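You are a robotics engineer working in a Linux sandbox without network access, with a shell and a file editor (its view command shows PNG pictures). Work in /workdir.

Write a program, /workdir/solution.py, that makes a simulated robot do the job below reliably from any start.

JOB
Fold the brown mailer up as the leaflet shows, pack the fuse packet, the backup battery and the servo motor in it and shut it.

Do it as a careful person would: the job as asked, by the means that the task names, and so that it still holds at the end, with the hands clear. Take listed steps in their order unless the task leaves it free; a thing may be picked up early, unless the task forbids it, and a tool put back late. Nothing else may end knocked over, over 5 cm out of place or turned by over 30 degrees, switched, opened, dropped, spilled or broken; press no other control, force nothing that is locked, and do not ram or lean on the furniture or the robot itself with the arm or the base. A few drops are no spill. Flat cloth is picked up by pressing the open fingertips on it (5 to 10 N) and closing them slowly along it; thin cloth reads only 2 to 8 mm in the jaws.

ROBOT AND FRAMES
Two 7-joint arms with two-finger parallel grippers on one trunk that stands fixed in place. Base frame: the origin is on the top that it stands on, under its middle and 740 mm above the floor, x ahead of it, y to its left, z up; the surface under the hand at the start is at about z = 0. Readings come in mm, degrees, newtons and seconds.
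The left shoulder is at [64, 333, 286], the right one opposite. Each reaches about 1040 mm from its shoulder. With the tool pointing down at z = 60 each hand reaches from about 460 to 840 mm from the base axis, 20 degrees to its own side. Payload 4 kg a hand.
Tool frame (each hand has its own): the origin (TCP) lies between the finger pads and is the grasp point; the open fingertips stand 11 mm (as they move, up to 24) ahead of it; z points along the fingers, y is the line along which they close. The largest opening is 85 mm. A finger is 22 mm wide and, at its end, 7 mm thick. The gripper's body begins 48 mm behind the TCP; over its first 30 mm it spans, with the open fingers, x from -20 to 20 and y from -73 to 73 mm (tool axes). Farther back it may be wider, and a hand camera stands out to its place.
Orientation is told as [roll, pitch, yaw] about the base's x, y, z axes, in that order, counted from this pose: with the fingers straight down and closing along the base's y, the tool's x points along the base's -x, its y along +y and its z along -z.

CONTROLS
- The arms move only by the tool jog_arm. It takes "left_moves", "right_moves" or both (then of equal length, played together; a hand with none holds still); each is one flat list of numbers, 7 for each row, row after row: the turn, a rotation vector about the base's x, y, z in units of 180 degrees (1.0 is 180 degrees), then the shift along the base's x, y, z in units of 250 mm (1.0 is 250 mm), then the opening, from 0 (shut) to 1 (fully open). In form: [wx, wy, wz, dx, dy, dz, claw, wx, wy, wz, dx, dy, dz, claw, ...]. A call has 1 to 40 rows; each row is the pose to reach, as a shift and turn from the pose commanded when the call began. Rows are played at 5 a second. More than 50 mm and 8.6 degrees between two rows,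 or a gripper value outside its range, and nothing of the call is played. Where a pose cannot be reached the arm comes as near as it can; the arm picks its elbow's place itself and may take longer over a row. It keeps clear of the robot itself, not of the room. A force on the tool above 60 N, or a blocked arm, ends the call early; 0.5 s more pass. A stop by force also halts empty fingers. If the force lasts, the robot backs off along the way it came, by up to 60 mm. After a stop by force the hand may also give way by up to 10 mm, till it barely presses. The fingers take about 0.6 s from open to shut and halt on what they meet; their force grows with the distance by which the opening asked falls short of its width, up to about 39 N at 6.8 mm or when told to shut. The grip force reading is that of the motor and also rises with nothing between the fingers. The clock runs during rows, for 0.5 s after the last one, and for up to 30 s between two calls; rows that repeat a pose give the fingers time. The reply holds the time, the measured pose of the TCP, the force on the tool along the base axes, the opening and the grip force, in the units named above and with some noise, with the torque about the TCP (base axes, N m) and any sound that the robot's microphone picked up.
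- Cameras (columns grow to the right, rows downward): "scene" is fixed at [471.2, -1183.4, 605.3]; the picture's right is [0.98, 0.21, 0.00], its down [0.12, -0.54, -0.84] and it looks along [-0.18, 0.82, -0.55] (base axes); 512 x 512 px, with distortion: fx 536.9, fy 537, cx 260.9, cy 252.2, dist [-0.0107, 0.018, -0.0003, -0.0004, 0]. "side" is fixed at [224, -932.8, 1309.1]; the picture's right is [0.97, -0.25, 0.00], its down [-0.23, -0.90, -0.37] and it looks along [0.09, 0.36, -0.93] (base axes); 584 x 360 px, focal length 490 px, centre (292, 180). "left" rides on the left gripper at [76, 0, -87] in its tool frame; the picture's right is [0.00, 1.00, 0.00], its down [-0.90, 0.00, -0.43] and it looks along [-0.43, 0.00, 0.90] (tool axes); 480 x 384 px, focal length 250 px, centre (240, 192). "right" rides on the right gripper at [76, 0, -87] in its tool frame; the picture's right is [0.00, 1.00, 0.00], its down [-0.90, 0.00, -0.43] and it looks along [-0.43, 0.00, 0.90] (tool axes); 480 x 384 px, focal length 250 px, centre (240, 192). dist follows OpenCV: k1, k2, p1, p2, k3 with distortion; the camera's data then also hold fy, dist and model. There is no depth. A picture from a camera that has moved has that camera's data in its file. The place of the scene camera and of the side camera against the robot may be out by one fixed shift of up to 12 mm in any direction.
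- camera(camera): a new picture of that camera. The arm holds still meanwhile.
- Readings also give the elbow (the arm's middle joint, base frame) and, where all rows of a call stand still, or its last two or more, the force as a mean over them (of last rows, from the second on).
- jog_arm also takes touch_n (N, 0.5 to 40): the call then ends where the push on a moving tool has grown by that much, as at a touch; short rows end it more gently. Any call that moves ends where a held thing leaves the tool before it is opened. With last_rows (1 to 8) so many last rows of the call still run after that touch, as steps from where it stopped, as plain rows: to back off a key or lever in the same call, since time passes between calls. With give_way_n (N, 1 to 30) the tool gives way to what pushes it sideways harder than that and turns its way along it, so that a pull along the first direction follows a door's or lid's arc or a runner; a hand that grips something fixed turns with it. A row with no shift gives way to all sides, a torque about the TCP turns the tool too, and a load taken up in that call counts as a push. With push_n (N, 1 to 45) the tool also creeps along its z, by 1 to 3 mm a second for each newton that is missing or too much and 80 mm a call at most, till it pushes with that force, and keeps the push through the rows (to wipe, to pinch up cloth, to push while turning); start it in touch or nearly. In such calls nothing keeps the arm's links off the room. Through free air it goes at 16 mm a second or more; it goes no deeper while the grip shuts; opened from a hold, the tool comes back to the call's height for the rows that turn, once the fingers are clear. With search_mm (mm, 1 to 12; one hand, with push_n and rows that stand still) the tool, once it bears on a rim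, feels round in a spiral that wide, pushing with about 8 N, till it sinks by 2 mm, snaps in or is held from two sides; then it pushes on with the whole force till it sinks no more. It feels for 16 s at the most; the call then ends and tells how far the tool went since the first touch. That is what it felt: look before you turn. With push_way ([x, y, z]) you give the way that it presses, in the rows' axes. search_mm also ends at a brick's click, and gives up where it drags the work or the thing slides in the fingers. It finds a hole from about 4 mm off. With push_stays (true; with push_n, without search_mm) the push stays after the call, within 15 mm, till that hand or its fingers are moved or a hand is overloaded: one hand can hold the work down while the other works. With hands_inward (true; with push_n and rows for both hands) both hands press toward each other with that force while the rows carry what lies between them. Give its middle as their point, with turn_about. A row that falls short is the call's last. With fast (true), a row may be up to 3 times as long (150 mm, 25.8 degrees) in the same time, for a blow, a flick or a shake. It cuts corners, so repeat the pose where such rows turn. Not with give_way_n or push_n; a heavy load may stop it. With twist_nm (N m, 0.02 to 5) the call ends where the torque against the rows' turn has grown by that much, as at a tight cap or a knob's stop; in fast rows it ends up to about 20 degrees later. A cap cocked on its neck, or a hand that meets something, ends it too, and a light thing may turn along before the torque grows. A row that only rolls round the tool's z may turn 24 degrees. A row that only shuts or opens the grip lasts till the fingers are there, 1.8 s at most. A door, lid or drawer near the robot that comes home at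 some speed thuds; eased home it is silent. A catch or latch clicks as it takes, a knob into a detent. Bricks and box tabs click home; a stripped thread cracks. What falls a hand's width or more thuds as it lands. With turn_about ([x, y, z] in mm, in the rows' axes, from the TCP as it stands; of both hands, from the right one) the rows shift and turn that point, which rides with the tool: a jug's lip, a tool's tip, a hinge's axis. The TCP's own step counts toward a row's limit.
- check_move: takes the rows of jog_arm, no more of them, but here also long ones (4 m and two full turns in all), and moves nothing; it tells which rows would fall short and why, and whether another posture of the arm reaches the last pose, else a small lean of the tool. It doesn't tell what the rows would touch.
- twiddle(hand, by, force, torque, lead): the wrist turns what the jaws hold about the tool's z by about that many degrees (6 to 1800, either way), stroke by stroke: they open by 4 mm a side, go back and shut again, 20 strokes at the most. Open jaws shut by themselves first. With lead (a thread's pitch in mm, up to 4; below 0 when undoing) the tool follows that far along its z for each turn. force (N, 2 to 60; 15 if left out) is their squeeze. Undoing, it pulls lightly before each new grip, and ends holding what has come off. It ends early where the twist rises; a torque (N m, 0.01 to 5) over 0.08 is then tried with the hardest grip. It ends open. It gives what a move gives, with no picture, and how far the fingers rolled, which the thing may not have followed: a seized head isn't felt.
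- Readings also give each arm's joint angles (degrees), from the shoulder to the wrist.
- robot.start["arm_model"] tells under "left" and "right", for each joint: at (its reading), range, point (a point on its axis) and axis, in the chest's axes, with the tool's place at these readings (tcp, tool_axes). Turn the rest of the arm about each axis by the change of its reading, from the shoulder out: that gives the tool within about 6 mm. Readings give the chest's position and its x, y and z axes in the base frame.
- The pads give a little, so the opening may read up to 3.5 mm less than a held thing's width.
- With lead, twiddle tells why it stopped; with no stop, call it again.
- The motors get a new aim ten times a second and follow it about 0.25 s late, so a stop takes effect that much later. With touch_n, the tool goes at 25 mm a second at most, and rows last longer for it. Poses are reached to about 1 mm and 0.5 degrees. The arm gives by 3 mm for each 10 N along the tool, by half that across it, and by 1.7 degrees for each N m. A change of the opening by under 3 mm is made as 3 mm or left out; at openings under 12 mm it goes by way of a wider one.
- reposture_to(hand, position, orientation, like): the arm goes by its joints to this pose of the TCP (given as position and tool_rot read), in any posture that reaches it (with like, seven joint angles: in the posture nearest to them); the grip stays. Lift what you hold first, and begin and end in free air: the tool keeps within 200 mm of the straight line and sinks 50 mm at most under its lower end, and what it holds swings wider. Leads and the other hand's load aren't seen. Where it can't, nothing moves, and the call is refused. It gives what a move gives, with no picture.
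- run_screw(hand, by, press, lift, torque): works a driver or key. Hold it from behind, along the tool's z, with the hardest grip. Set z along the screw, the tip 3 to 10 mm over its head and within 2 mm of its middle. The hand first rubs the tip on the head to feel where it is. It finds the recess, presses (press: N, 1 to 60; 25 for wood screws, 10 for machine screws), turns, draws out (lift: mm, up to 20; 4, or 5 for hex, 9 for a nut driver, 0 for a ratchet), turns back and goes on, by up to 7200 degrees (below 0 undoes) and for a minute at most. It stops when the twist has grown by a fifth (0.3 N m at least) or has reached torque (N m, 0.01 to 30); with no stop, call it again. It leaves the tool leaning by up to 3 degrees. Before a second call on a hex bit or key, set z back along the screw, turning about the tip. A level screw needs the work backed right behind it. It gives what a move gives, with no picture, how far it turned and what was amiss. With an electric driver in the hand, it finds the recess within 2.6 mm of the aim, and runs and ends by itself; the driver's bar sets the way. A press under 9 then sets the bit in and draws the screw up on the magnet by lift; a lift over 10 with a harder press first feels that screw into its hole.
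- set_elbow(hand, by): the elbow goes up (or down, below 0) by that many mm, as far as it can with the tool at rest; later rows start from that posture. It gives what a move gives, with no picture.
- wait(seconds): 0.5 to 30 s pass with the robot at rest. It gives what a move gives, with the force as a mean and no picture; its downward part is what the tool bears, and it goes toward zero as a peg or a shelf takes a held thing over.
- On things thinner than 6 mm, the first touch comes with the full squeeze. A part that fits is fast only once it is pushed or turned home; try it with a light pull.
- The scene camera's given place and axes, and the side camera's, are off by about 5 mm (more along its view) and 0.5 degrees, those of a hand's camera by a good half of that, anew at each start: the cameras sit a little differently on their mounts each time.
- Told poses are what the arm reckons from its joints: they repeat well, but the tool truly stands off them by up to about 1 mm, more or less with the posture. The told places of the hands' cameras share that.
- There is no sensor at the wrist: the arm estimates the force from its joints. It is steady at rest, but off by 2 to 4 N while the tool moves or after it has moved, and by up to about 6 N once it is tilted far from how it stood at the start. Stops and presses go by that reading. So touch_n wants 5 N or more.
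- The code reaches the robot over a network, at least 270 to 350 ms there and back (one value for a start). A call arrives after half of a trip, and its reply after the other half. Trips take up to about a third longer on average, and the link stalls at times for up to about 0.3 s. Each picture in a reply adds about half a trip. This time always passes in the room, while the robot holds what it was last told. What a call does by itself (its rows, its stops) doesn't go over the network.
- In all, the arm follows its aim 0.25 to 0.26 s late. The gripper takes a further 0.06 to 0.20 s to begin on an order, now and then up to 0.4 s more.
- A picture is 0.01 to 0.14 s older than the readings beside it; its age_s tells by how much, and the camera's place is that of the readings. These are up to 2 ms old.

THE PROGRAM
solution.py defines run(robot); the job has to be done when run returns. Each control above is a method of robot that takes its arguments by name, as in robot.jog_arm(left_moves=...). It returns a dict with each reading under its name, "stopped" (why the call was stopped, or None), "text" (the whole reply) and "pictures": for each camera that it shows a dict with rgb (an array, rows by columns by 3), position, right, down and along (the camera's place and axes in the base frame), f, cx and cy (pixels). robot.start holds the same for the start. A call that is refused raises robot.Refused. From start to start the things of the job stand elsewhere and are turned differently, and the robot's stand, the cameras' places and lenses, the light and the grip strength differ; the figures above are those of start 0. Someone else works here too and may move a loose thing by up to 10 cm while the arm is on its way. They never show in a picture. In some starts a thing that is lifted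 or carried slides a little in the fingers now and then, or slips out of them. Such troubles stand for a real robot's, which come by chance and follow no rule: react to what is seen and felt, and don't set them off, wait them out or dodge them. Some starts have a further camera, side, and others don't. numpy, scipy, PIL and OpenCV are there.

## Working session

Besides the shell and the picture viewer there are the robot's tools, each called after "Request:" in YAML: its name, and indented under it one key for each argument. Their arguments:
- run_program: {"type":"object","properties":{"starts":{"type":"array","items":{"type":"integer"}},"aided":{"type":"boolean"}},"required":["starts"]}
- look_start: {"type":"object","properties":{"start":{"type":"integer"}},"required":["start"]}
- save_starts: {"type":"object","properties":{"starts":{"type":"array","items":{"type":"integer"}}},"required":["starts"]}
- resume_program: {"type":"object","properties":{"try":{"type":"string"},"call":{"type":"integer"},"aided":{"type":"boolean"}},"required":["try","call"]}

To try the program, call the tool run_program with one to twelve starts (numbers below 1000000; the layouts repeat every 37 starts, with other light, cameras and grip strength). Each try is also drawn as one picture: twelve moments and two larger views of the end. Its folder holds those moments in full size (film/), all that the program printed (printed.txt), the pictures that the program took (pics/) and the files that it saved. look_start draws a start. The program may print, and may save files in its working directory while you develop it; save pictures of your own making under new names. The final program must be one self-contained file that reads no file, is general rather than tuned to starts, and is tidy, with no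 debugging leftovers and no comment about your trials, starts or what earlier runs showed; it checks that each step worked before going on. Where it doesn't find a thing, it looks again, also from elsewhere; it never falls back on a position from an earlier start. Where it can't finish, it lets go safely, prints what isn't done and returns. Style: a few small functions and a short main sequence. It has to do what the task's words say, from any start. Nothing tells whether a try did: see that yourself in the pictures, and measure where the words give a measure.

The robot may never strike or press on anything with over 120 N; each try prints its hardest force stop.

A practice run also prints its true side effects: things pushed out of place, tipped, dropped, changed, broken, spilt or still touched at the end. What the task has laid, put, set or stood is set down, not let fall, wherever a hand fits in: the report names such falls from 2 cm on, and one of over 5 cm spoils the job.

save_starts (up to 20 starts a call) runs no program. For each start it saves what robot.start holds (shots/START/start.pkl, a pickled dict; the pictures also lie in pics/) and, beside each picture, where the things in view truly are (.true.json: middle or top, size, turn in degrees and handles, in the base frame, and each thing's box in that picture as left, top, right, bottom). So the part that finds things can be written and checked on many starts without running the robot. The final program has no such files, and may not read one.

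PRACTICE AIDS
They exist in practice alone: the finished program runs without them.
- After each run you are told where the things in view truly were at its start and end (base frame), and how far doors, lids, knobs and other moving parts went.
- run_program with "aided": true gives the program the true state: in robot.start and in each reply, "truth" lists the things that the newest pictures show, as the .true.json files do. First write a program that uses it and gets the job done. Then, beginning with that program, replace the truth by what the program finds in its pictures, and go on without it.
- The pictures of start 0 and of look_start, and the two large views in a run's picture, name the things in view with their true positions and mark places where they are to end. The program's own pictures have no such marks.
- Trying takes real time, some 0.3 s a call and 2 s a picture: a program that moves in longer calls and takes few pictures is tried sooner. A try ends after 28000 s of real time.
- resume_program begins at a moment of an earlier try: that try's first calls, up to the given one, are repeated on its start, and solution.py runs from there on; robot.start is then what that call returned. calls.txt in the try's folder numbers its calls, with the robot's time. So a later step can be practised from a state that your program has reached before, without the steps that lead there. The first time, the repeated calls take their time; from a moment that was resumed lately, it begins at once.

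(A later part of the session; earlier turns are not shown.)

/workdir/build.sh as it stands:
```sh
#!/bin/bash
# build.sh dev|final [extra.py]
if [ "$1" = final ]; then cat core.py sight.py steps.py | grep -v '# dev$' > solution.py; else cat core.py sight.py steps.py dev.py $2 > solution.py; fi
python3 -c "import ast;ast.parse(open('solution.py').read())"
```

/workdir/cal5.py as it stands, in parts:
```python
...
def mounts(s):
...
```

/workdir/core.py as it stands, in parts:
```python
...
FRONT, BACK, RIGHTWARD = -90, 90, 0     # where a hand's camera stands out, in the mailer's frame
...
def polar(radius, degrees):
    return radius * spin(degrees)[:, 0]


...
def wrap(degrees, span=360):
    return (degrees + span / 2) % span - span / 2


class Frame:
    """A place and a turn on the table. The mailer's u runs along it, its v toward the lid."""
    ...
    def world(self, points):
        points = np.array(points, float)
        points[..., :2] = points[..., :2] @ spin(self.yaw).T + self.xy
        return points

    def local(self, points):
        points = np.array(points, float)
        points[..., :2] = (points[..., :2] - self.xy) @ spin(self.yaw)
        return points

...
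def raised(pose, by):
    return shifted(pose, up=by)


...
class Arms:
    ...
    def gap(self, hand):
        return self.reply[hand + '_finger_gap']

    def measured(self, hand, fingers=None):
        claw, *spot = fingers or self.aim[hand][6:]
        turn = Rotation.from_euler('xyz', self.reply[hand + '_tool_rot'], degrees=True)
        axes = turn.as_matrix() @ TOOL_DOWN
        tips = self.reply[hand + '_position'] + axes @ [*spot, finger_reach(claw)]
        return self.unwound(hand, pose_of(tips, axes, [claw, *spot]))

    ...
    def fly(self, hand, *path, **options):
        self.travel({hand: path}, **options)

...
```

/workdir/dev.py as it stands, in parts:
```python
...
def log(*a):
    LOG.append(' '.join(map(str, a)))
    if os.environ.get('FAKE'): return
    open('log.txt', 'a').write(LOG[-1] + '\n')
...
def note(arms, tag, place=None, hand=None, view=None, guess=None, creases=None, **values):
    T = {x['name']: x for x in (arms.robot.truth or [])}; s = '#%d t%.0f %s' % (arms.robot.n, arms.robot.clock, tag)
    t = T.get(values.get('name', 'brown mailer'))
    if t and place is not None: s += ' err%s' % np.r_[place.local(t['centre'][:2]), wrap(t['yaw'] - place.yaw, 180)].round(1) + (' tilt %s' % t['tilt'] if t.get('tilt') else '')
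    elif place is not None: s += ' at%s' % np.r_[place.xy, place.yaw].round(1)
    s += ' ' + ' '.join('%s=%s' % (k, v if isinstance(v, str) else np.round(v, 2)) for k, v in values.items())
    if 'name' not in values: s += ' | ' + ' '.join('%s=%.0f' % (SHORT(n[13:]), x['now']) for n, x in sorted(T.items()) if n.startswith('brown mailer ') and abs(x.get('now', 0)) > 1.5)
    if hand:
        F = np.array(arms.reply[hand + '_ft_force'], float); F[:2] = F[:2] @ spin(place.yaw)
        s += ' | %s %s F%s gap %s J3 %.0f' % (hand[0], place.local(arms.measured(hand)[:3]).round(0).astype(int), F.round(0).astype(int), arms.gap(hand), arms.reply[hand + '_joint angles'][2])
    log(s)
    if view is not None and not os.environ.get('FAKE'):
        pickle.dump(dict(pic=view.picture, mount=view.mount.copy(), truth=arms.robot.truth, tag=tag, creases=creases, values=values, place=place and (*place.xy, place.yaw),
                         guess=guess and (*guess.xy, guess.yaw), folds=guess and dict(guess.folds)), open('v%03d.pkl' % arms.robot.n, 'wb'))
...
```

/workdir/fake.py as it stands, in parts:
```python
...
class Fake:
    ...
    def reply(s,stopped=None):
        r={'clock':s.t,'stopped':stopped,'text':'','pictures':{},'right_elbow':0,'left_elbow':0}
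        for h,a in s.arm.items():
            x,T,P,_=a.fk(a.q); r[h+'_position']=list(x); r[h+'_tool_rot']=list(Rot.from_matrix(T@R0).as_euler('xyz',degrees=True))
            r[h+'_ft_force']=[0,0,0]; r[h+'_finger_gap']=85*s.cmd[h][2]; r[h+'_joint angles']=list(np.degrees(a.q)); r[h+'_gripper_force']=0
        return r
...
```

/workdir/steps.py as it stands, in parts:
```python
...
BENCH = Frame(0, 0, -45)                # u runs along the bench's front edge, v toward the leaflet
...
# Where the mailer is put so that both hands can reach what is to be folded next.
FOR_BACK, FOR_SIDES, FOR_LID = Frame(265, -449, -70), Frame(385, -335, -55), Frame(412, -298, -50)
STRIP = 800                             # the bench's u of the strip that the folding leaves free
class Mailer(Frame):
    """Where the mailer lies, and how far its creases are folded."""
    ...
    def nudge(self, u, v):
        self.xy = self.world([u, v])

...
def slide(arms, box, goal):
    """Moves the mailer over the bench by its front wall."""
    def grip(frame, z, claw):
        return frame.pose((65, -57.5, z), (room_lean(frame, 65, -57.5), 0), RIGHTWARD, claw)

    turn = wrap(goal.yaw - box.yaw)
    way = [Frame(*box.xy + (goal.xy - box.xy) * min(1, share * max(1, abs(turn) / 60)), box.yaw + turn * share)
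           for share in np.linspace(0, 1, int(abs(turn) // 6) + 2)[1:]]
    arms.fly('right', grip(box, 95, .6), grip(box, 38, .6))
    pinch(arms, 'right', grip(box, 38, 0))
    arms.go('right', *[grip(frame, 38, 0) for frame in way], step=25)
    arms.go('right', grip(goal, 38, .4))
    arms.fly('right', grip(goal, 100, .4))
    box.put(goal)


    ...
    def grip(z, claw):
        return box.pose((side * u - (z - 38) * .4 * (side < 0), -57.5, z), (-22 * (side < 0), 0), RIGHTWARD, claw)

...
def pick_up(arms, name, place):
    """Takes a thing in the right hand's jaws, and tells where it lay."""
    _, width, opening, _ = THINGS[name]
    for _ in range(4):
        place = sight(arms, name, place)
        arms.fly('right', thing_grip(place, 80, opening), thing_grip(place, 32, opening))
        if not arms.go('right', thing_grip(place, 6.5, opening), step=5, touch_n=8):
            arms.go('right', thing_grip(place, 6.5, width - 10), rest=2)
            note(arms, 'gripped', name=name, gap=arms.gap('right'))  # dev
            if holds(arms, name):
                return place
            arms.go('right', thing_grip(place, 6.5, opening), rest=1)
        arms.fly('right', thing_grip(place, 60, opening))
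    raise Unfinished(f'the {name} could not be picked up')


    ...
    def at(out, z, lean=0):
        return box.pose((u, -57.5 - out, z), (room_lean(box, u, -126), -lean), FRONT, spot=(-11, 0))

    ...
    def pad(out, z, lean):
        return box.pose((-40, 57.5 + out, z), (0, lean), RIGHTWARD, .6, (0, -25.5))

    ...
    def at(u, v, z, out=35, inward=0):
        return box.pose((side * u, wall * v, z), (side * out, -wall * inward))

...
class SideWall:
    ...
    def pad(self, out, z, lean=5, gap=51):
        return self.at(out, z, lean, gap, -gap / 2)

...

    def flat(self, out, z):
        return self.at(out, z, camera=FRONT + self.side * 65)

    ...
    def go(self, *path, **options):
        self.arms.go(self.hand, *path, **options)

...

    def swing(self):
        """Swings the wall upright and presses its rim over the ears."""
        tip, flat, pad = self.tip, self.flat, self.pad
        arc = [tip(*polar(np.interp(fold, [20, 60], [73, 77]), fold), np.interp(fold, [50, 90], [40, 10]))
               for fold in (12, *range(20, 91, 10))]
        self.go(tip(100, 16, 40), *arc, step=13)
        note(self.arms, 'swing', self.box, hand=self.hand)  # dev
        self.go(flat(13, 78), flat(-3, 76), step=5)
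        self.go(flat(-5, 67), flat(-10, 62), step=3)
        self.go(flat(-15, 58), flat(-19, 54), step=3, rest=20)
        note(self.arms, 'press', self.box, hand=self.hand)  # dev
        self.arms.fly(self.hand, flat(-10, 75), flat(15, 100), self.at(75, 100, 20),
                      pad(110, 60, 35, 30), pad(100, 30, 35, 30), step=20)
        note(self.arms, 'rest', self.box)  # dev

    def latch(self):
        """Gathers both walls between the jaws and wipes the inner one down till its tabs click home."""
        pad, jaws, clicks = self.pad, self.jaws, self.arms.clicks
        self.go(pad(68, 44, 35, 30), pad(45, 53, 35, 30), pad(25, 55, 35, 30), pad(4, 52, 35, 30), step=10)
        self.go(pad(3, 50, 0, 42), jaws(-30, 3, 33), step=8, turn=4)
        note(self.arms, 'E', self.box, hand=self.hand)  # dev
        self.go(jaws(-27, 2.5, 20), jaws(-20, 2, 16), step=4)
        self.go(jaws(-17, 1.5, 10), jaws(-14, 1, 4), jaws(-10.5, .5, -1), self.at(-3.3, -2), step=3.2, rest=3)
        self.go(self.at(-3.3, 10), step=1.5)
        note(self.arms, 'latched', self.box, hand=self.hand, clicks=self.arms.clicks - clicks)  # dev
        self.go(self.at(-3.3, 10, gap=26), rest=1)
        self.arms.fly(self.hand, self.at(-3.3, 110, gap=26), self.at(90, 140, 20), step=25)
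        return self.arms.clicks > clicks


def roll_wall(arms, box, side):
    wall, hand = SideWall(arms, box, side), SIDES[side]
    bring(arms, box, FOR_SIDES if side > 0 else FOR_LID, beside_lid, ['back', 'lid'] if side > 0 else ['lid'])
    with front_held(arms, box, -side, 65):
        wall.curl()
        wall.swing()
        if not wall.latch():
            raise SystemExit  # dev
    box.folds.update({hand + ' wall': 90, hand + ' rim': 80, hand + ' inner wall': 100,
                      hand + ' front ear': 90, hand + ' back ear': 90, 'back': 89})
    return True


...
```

View /workdir/v/a.png

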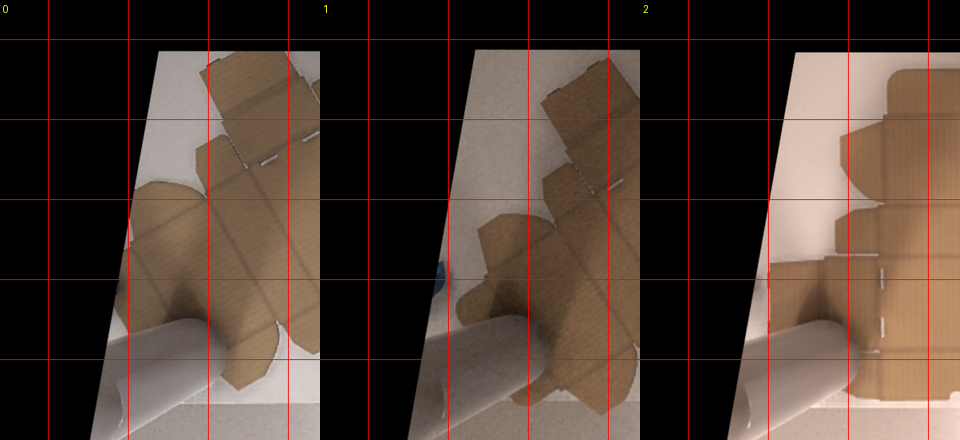

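```bash
cd /workdir && python3 - <<'E'
s=open('steps.py').read()
old=s[s.index("    turn = wrap(goal.yaw - box.yaw)\n"):s.index("    arms.fly('right', grip(box, 95, .6)")]
new='''    turn = wrap(goal.yaw - box.yaw)
    drawn = BENCH.world([BENCH.local(goal.xy)[0], BENCH.local(box.xy)[1]])      # first away from what lies beside it
    way = [Frame(*drawn + (goal.xy - drawn) * min(1, share * max(1, abs(turn) / 60)), box.yaw + turn * share)
           for share in np.linspace(0, 1, int(abs(turn) // 6) + 2)]
'''
s=s.replace(old,new).replace("Frame(265, -449, -70)","Frame(272, -456, -70)")
old=s[s.index("    def swing(self):"):s.index("    def latch(self):")]
new='''    def swing(self):
        """Gets under the curled edge and swings the whole wall up."""
        tip = self.tip
        arc = [tip(*polar(np.interp(fold, [20, 60], [73, 77]), fold), np.interp(fold, [50, 90], [40, 10]))
               for fold in (12, *range(20, 91, 10))]
        self.go(tip(100, 16, 40), *arc, step=13)
        note(self.arms, 'swing', self.box, hand=self.hand)  # dev
        self.arms.fly(self.hand, self.at(15, 100), self.at(75, 100, 20), step=25)

    def press(self):
        """Pushes the wall upright and presses its rim flat over the ears."""
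        flat = self.flat
        self.arms.fly(self.hand, flat(90, 100, 20), flat(85, 42, 25))
        self.go(flat(46, 47, 25), flat(31, 53, 25), flat(9, 56, 25), step=10)
        note(self.arms, 'upright', self.box, hand=self.hand)  # dev
        self.go(flat(9, 62, 25), flat(5, 68, 25), flat(-3, 71, 25), step=4)
        note(self.arms, 'peak', self.box, hand=self.hand)  # dev
        self.go(flat(-7, 66, 12), flat(-11, 61), flat(-15, 57), flat(-19, 52), step=3, rest=20)
        note(self.arms, 'press', self.box, hand=self.hand)  # dev
        self.arms.fly(self.hand, flat(-10, 75), flat(15, 100), self.at(75, 100, 20), step=20)

'''
s=s.replace(old,new)
s=s.replace('''    def flat(self, out, z):
        return self.at(out, z, camera=FRONT + self.side * 65)''','''    def flat(self, out, z, lean=0):
        return self.at(out, z, lean, camera=FRONT + self.side * 65)''')
s=s.replace('''        self.go(pad(68, 44, 35, 30),''','''        self.arms.fly(self.hand, pad(110, 60, 35, 30), pad(100, 30, 35, 30), step=25)
        note(self.arms, 'rest', self.box)  # dev
        self.go(pad(68, 44, 35, 30),''')
s=s.replace('''        if not wall.latch():
            raise SystemExit  # dev
''','''        for _ in range(4):
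            if wall.latch():
                break
            wall.press()
        else:
            raise SystemExit  # dev
''')
open('steps.py','w').write(s)
d=open('dev.py').read()
d=d.replace("""arms.gap(hand), arms.reply[hand + '_joint angles'][2])""","""arms.gap(hand), arms.reply[hand + '_joint angles'][2])
        o = 'left' if hand == 'right' else 'right'
        if tag in ('edge', 'curl', 'upright', 'press', 'latched'): s += ' o%s' % place.local(arms.measured(o)[:3]).round(0).astype(int)""")
d+='''
def resumed(arms, folds, shift=(0, 0), mount=None):
    t = [x for x in arms.robot.start['truth'] if x['name'] == 'brown mailer'][0]
    box = Mailer(Frame(*t['centre'][:2], t['yaw'])); box.nudge(*shift); box.folds = dict(folds)
    if mount is not None: arms.mounts['right'][:] = mount
    return box
EARS = {'front': 90, 'back': 82, 'lid': 10, 'left front ear': 82, 'left back ear': 80, 'right front ear': 82, 'right back ear': 80}
'''
open('dev.py','w').write(d)
E
cat > x1.py <<'E'
def do_job(arms):
    box = resumed(arms, {})
    def show(t): log(t, {k: np.round(v, 1).tolist() for k, v in arms.reply.items() if k.startswith('left') and k != 'left_elbow'})
    show('start')
    for k in range(7):
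        arms.go('left', raised(arms.aim['left'], -3.5)); show(k)
    raise SystemExit
E
./build.sh dev x1.py
```

```text
(no output)
```

Request:
resume_program:
  try: "runs/054_start33"
  call: 13
  aided: true

```text
start 33: the program ran to its end; ended at 46 s after 7 calls; force stops 0; side effects: spares mailer is still touched; picture: runs/055_start33/film.png
truly, at the start (base frame, mm): brown mailer middle [318.0, -444.0, 2.0], turned -69.0 degrees; fuse packet middle [503.0, -657.0, 9.0], turned -113.0 degrees; brown mailer inside top [322.0, -442.0, 3.0], turned -69.0 degrees; backup battery middle [641.0, -555.0, 9.0], turned -105.0 degrees; servo motor middle [449.0, -722.0, 9.0], turned 118.0 degrees; leaflet middle [607.0, -165.0, 133.0], turned -42.0 degrees; brown mailer right back ear middle [443.0, -526.0, 2.0], turned to 0.0 degrees (shut 90.0, open 0.0); brown mailer right lid wing middle [523.0, -485.0, 2.0], turned to 0.0 degrees (shut 90.0, open 0.0); brown mailer right outer wall middle [364.0, -565.0, 2.0], turned to -0.0 degrees (shut 90.0, open 0.0); brown mailer back wall middle [402.0, -412.0, 2.0], turned to -0.0 degrees (shut 90.0, open 0.0); brown mailer right wall top middle [376.0, -598.0, 2.0], turned to 0.0 degrees (shut 90.0, open 0.0); brown mailer lid middle [484.0, -382.0, 2.0], turned to -0.0 degrees (shut 90.0, open 0.0); brown mailer right inner wall middle [388.0, -630.0, 2.0], turned to 0.0 degrees (shut 90.0, open 0.0); brown mailer right front ear middle [278.0, -587.0, 2.0], turned to -0.0 degrees (shut 90.0, open 0.0); brown mailer tuck flap middle [562.0, -352.0, 2.0], turned to -0.0 degrees (shut 90.0, open 0.0); brown mailer front wall middle [235.0, -475.0, 2.0], turned to 0.0 degrees (shut 90.0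, open 0.0)
truly, at the end (base frame, mm): brown mailer middle [319.0, -446.0, 2.0], turned -69.0 degrees; fuse packet middle [503.0, -657.0, 9.0], turned -113.0 degrees; brown mailer inside top [323.0, -444.0, 3.0], turned -69.0 degrees; backup battery middle [641.0, -555.0, 9.0], turned -105.0 degrees; servo motor middle [449.0, -722.0, 9.0], turned 118.0 degrees; brown mailer back wall middle [403.0, -414.0, 2.0], turned to 0.0 degrees (shut 90.0, open 0.0); brown mailer right front ear middle [279.0, -589.0, 2.0], turned to 0.0 degrees (shut 90.0, open 0.0); brown mailer front wall middle [236.0, -477.0, 2.0], turned to 0.0 degrees (shut 90.0, open 0.0); brown mailer right back ear middle [443.0, -528.0, 2.0], turned to 0.0 degrees (shut 90.0, open 0.0); brown mailer right outer wall middle [365.0, -567.0, 2.0], turned to 0.0 degrees (shut 90.0, open 0.0); brown mailer left back ear middle [359.0, -302.0, 2.0], turned to 0.0 degrees (shut 90.0, open 0.0); brown mailer lid middle [484.0, -384.0, 2.0], turned to 0.0 degrees (shut 90.0, open 0.0); brown mailer left outer wall middle [273.0, -324.0, 2.0], turned to 0.0 degrees (shut 90.0, open 0.0); brown mailer right wall top middle [377.0, -600.0, 2.0], turned to -0.0 degrees (shut 90.0, open 0.0); brown mailer right lid wing middle [523.0, -487.0, 2.0], turned to 0.0 degrees (shut 90.0, open 0.0); brown mailer left wall top middle [261.0, -291.0, 2.0], turned to -0.0 degrees (shut 90.0, open 0.0)
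truly, parts that move: brown mailer right back ear turns from 90 (shut) to 0 (open) degrees: 0 at the start, 0 to 0 on the way, 0 at the end; brown mailer right lid wing turns from 90 (shut) to 0 (open) degrees: 0 at the start, 0 to 0 on the way, 0 at the end; brown mailer right outer wall turns from 90 (shut) to 0 (open) degrees: -0 at the start, -0 to -0 on the way, 0 at the end; brown mailer back wall turns from 90 (shut) to 0 (open) degrees: -0 at the start, -0 to -0 on the way, 0 at the end; brown mailer right wall top turns from 90 (shut) to 0 (open) degrees: 0 at the start, 0 to 0 on the way, -0 at the end; brown mailer lid turns from 90 (shut) to 0 (open) degrees: -0 at the start, -0 to -0 on the way, 0 at the end; brown mailer right inner wall turns from 90 (shut) to 0 (open) degrees: 0 at the start, 0 to 0 on the way, 0 at the end; brown mailer right front ear turns from 90 (shut) to 0 (open) degrees: -0 at the start, -0 to -0 on the way, 0 at the end
```

```bash
cd /workdir && ls && cat build.sh && cat core.py
```

```text
allfake.out
allfake.py
build.sh
cal.py
cal2.py
cal3.py
cal4.py
cal5.py
core.py
dev.py
e1.py
e2.py
e3.py
fake.py
fing.py
geo.py
lay.py
lg.sh
lib.py
mont.py
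old
ov.py
pics
res.py
runs
seq.py
seq1.py
seq2.py
seq3.py
shots
sight.py
solution.py
start0
steps.py
tab.py
tf2.init
tf2.py
tryfake.py
v
vis.py
vt.py
vt2.py
x1.py
#!/bin/bash
# build.sh dev|final [extra.py]
if [ "$1" = final ]; then cat core.py sight.py steps.py | grep -v '# dev$' > solution.py; else cat core.py sight.py steps.py dev.py $2 > solution.py; fi
python3 -c "import ast;ast.parse(open('solution.py').read())"
"""Folds the mailer up, packs the three spares in it and shuts it."""
import re
from contextlib import contextmanager

import cv2
import numpy as np
from scipy.spatial.transform import Rotation

BASES = {'left': np.array([60., 330.]), 'right': np.array([60., -330.])}
TOOL_DOWN = np.diag([-1., 1., -1.])
FRONT, BACK, RIGHTWARD = -90, 90, 0     # where a hand's camera stands out, in the mailer's frame


class Unfinished(Exception):
    """A step could not be done."""


def spin(degrees):
    c, s = np.cos(np.radians(degrees)), np.sin(np.radians(degrees))
    return np.array([[c, -s], [s, c]])


def polar(radius, degrees):
    return radius * spin(degrees)[:, 0]


def unit(vector):
    return np.divide(vector, np.linalg.norm(vector))


def wrap(degrees, span=360):
    return (degrees + span / 2) % span - span / 2


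class Frame:
    """A place and a turn on the table. The mailer's u runs along it, its v toward the lid."""

    def __init__(self, x, y, yaw):
        self.xy, self.yaw = np.array([x, y], float), float(yaw)

    def world(self, points):
        points = np.array(points, float)
        points[..., :2] = points[..., :2] @ spin(self.yaw).T + self.xy
        return points

    def local(self, points):
        points = np.array(points, float)
        points[..., :2] = (points[..., :2] - self.xy) @ spin(self.yaw)
        return points

    def way(self, u, v):
        return spin(self.yaw) @ [u, v]

    def pose(self, at, lean=(0, 0), camera=FRONT, claw=0., spot=(0, 0)):
        """A hand's pose: fingertips, lean of the wrist, heading of the camera, opening, and
        the spot at the fingertips, along the tool's x and y, that is meant."""
        return np.r_[self.world(at), self.way(*lean), self.yaw + camera, claw, spot]


def shifted(pose, way=(0, 0), up=0):
    return pose + np.r_[way, up, np.zeros(6)]


def raised(pose, by):
    return shifted(pose, up=by)


def at_least(pose, z):
    return raised(pose, max(0, z - pose[2]))


def with_claw(pose, claw):
    return np.r_[pose[:6], claw, pose[7:]]


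def finger_reach(claw):
    return 24 - 13 * claw ** 2.2


def tool_of(pose):
    """The TCP's position and axes for a pose."""
    lean = Rotation.from_rotvec(np.radians([-pose[4], pose[3], 0]))
    axes = (lean * Rotation.from_euler('z', pose[5] - 180, degrees=True)).as_matrix() @ TOOL_DOWN
    return pose[:3] - axes @ [*pose[7:], finger_reach(pose[6])], axes


def pose_of(tips, axes, fingers):
    up = -axes[:, 2]
    lean = up[:2] / max(np.hypot(*up[:2]), 1e-9) * np.degrees(np.arccos(min(up[2], 1.)))
    upright = Rotation.from_rotvec(np.radians([lean[1], -lean[0], 0])).apply(axes[:, 0])
    return np.r_[tips, lean, np.degrees(np.arctan2(upright[1], upright[0])), fingers]


def swung(pose, hinge, way, degrees):
    """The pose turned about a level hinge."""
    turn = Rotation.from_rotvec(np.radians(degrees) * np.r_[way, 0])
    return pose_of(hinge + turn.apply(pose[:3] - hinge), turn.as_matrix() @ tool_of(pose)[1], pose[6:])


class Arms:
    """Moves both hands through poses and keeps the newest readings."""

    def __init__(self, robot):
        self.robot, self.reply = robot, robot.start
        self.aim = {hand: self.measured(hand, [min(1., self.gap(hand) / 85), 0, 0]) for hand in BASES}
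        self.mounts = {hand: np.zeros(7) for hand in BASES}
        self.clicks = 0

    def gap(self, hand):
        return self.reply[hand + '_finger_gap']

    def measured(self, hand, fingers=None):
        claw, *spot = fingers or self.aim[hand][6:]
        turn = Rotation.from_euler('xyz', self.reply[hand + '_tool_rot'], degrees=True)
        axes = turn.as_matrix() @ TOOL_DOWN
        tips = self.reply[hand + '_position'] + axes @ [*spot, finger_reach(claw)]
        return self.unwound(hand, pose_of(tips, axes, [claw, *spot]))

    @staticmethod
    def unwound(hand, pose):
        """The same pose, counted so that the wrist never turns through its stop on the way there."""
        way = pose[:2] + 5 * pose[3:5] - BASES[hand]
        away = np.degrees(np.arctan2(way[1], way[0]))
        return np.r_[pose[:5], away + wrap(pose[5] - away), pose[6:]]

    def rows(self, paths, step, turn):
        rows = {hand: [self.aim[hand]] for hand in paths}
        for i in range(max(map(len, paths.values()))):
            legs = {hand: (rows[hand][-1], self.unwound(hand, path[min(i, len(path) - 1)]))
                    for hand, path in paths.items()}
            count = 1
            for a, b in legs.values():
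                swing = np.hypot(np.linalg.norm(b[3:5] - a[3:5]), b[5] - a[5]) * 1.1
                shift = np.linalg.norm(b[:3] - a[:3]) + np.linalg.norm(b[7:] - a[7:]) + .3 * swing
                count = max(count, int(np.ceil(shift / step)), int(np.ceil(swing / turn)))
            for hand, (a, b) in legs.items():
                rows[hand] += list(np.linspace(a, b, count + 1)[1:])
        return {hand: poses[1:] for hand, poses in rows.items()}

    def play(self, rows, **options):
        moves = {}
        for hand, poses in rows.items():
            place, axes = tool_of(self.aim[hand])
            moves[hand + '_moves'] = flat = []
            for pose in poses:
                p, a = tool_of(pose)
                row = np.r_[Rotation.from_matrix(a @ axes.T).as_rotvec() / np.pi, (p - place) / 250]
                flat += [float(x) for x in row] + [float(np.clip(pose[6], 0, 1))]
            self.aim[hand] = pose
        self.reply = self.robot.jog_arm(**moves, **options)
        self.clicks += self.reply['text'].count('click')
        stopped = self.reply['stopped'] or ('out of reach' if 'out of reach' in self.reply['text'] else None)
        for hand in rows:
            if stopped or 'push_n' in options:
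                self.aim[hand] = self.measured(hand)
        return stopped

    def move(self, paths, step=40., turn=8., rest=0, loaded=False, **options):
        """Plays the hands' paths together. Tells whether a touch, or a load that slipped out, ended the move.
        Card that comes off the fingers doesn't end it."""
        rows = {hand: poses + poses[-1:] * rest for hand, poses in self.rows(paths, step, turn).items()}
        while all(rows.values()):
            stopped = self.play({hand: poses[:40] for hand, poses in rows.items()}, **options)
            emptied = 'left the tool' in self.reply['text']
            if not stopped:
                rows = {hand: poses[40:] for hand, poses in rows.items()}
            elif emptied and not loaded:
                row = int(re.search(r'stopped in row (\d+)', self.reply['text'])[1])
                rows = self.rows({hand: poses[row - 1:] for hand, poses in rows.items()}, step, turn)
            elif emptied or 'touch_n' in options:
                return True
            else:
                raise Unfinished(f'a hand was held up ({stopped})')
        return False

    def go(self, hand, *path, **options):
        return self.move({hand: path}, **options)

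    def travel(self, paths, **options):
        """A move that ends in free air; what the arms then read is taken as their place."""
        self.move(paths, **options)
        for hand in paths:
            self.aim[hand] = self.measured(hand)

    def fly(self, hand, *path, **options):
        self.travel({hand: path}, **options)

    def touch(self, hand, depth=22):
        """Goes down until the fingertips bear on something, and tells at what height."""
        if not self.go(hand, raised(self.aim[hand], -depth), touch_n=6, step=3.5):
            raise Unfinished('the fingers met nothing to bear on')
        return self.aim[hand][2]

    def pin(self, hand, force=27, brace=(0, 0)):
        """Presses down on what is under the fingertips until this hand moves again.
        The arm's give is allowed for, so that the fingers drag only as hard as brace asks."""
        self.touch(hand)
        along = tool_of(self.aim[hand])[1][:, 2]
        give = 1.2 * np.eye(3) - .6 * np.outer(along, along)
        aside = (give @ [*brace, -force])[:2]
        self.go(hand, shifted(self.aim[hand], aside, -force / 2), step=8, rest=5,
                push_n=force, push_stays=True, push_way=[0, 0, -1])
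        self.aim[hand] = shifted(self.aim[hand], aside, -force)

    def unpin(self, hand, *path):
        self.fly(hand, raised(self.measured(hand), 4), *path, step=25)

    def repose(self, hand, joints):
        """Brings the arm into the posture nearest to joints, with the hand where it is."""
        self.reply = self.robot.reposture_to(hand=hand, position=self.reply[hand + '_position'],
                                             orientation=self.reply[hand + '_tool_rot'], like=joints)
        self.aim[hand] = self.measured(hand)

    def wait(self, seconds):
        self.reply = self.robot.wait(seconds=seconds)

    def view(self, hand, *path):
        """What the hand's camera sees at the end of path."""
        self.fly(hand, *path)
        return View(self.robot.camera(camera=hand)['pictures'][hand], self.mounts[hand])
```

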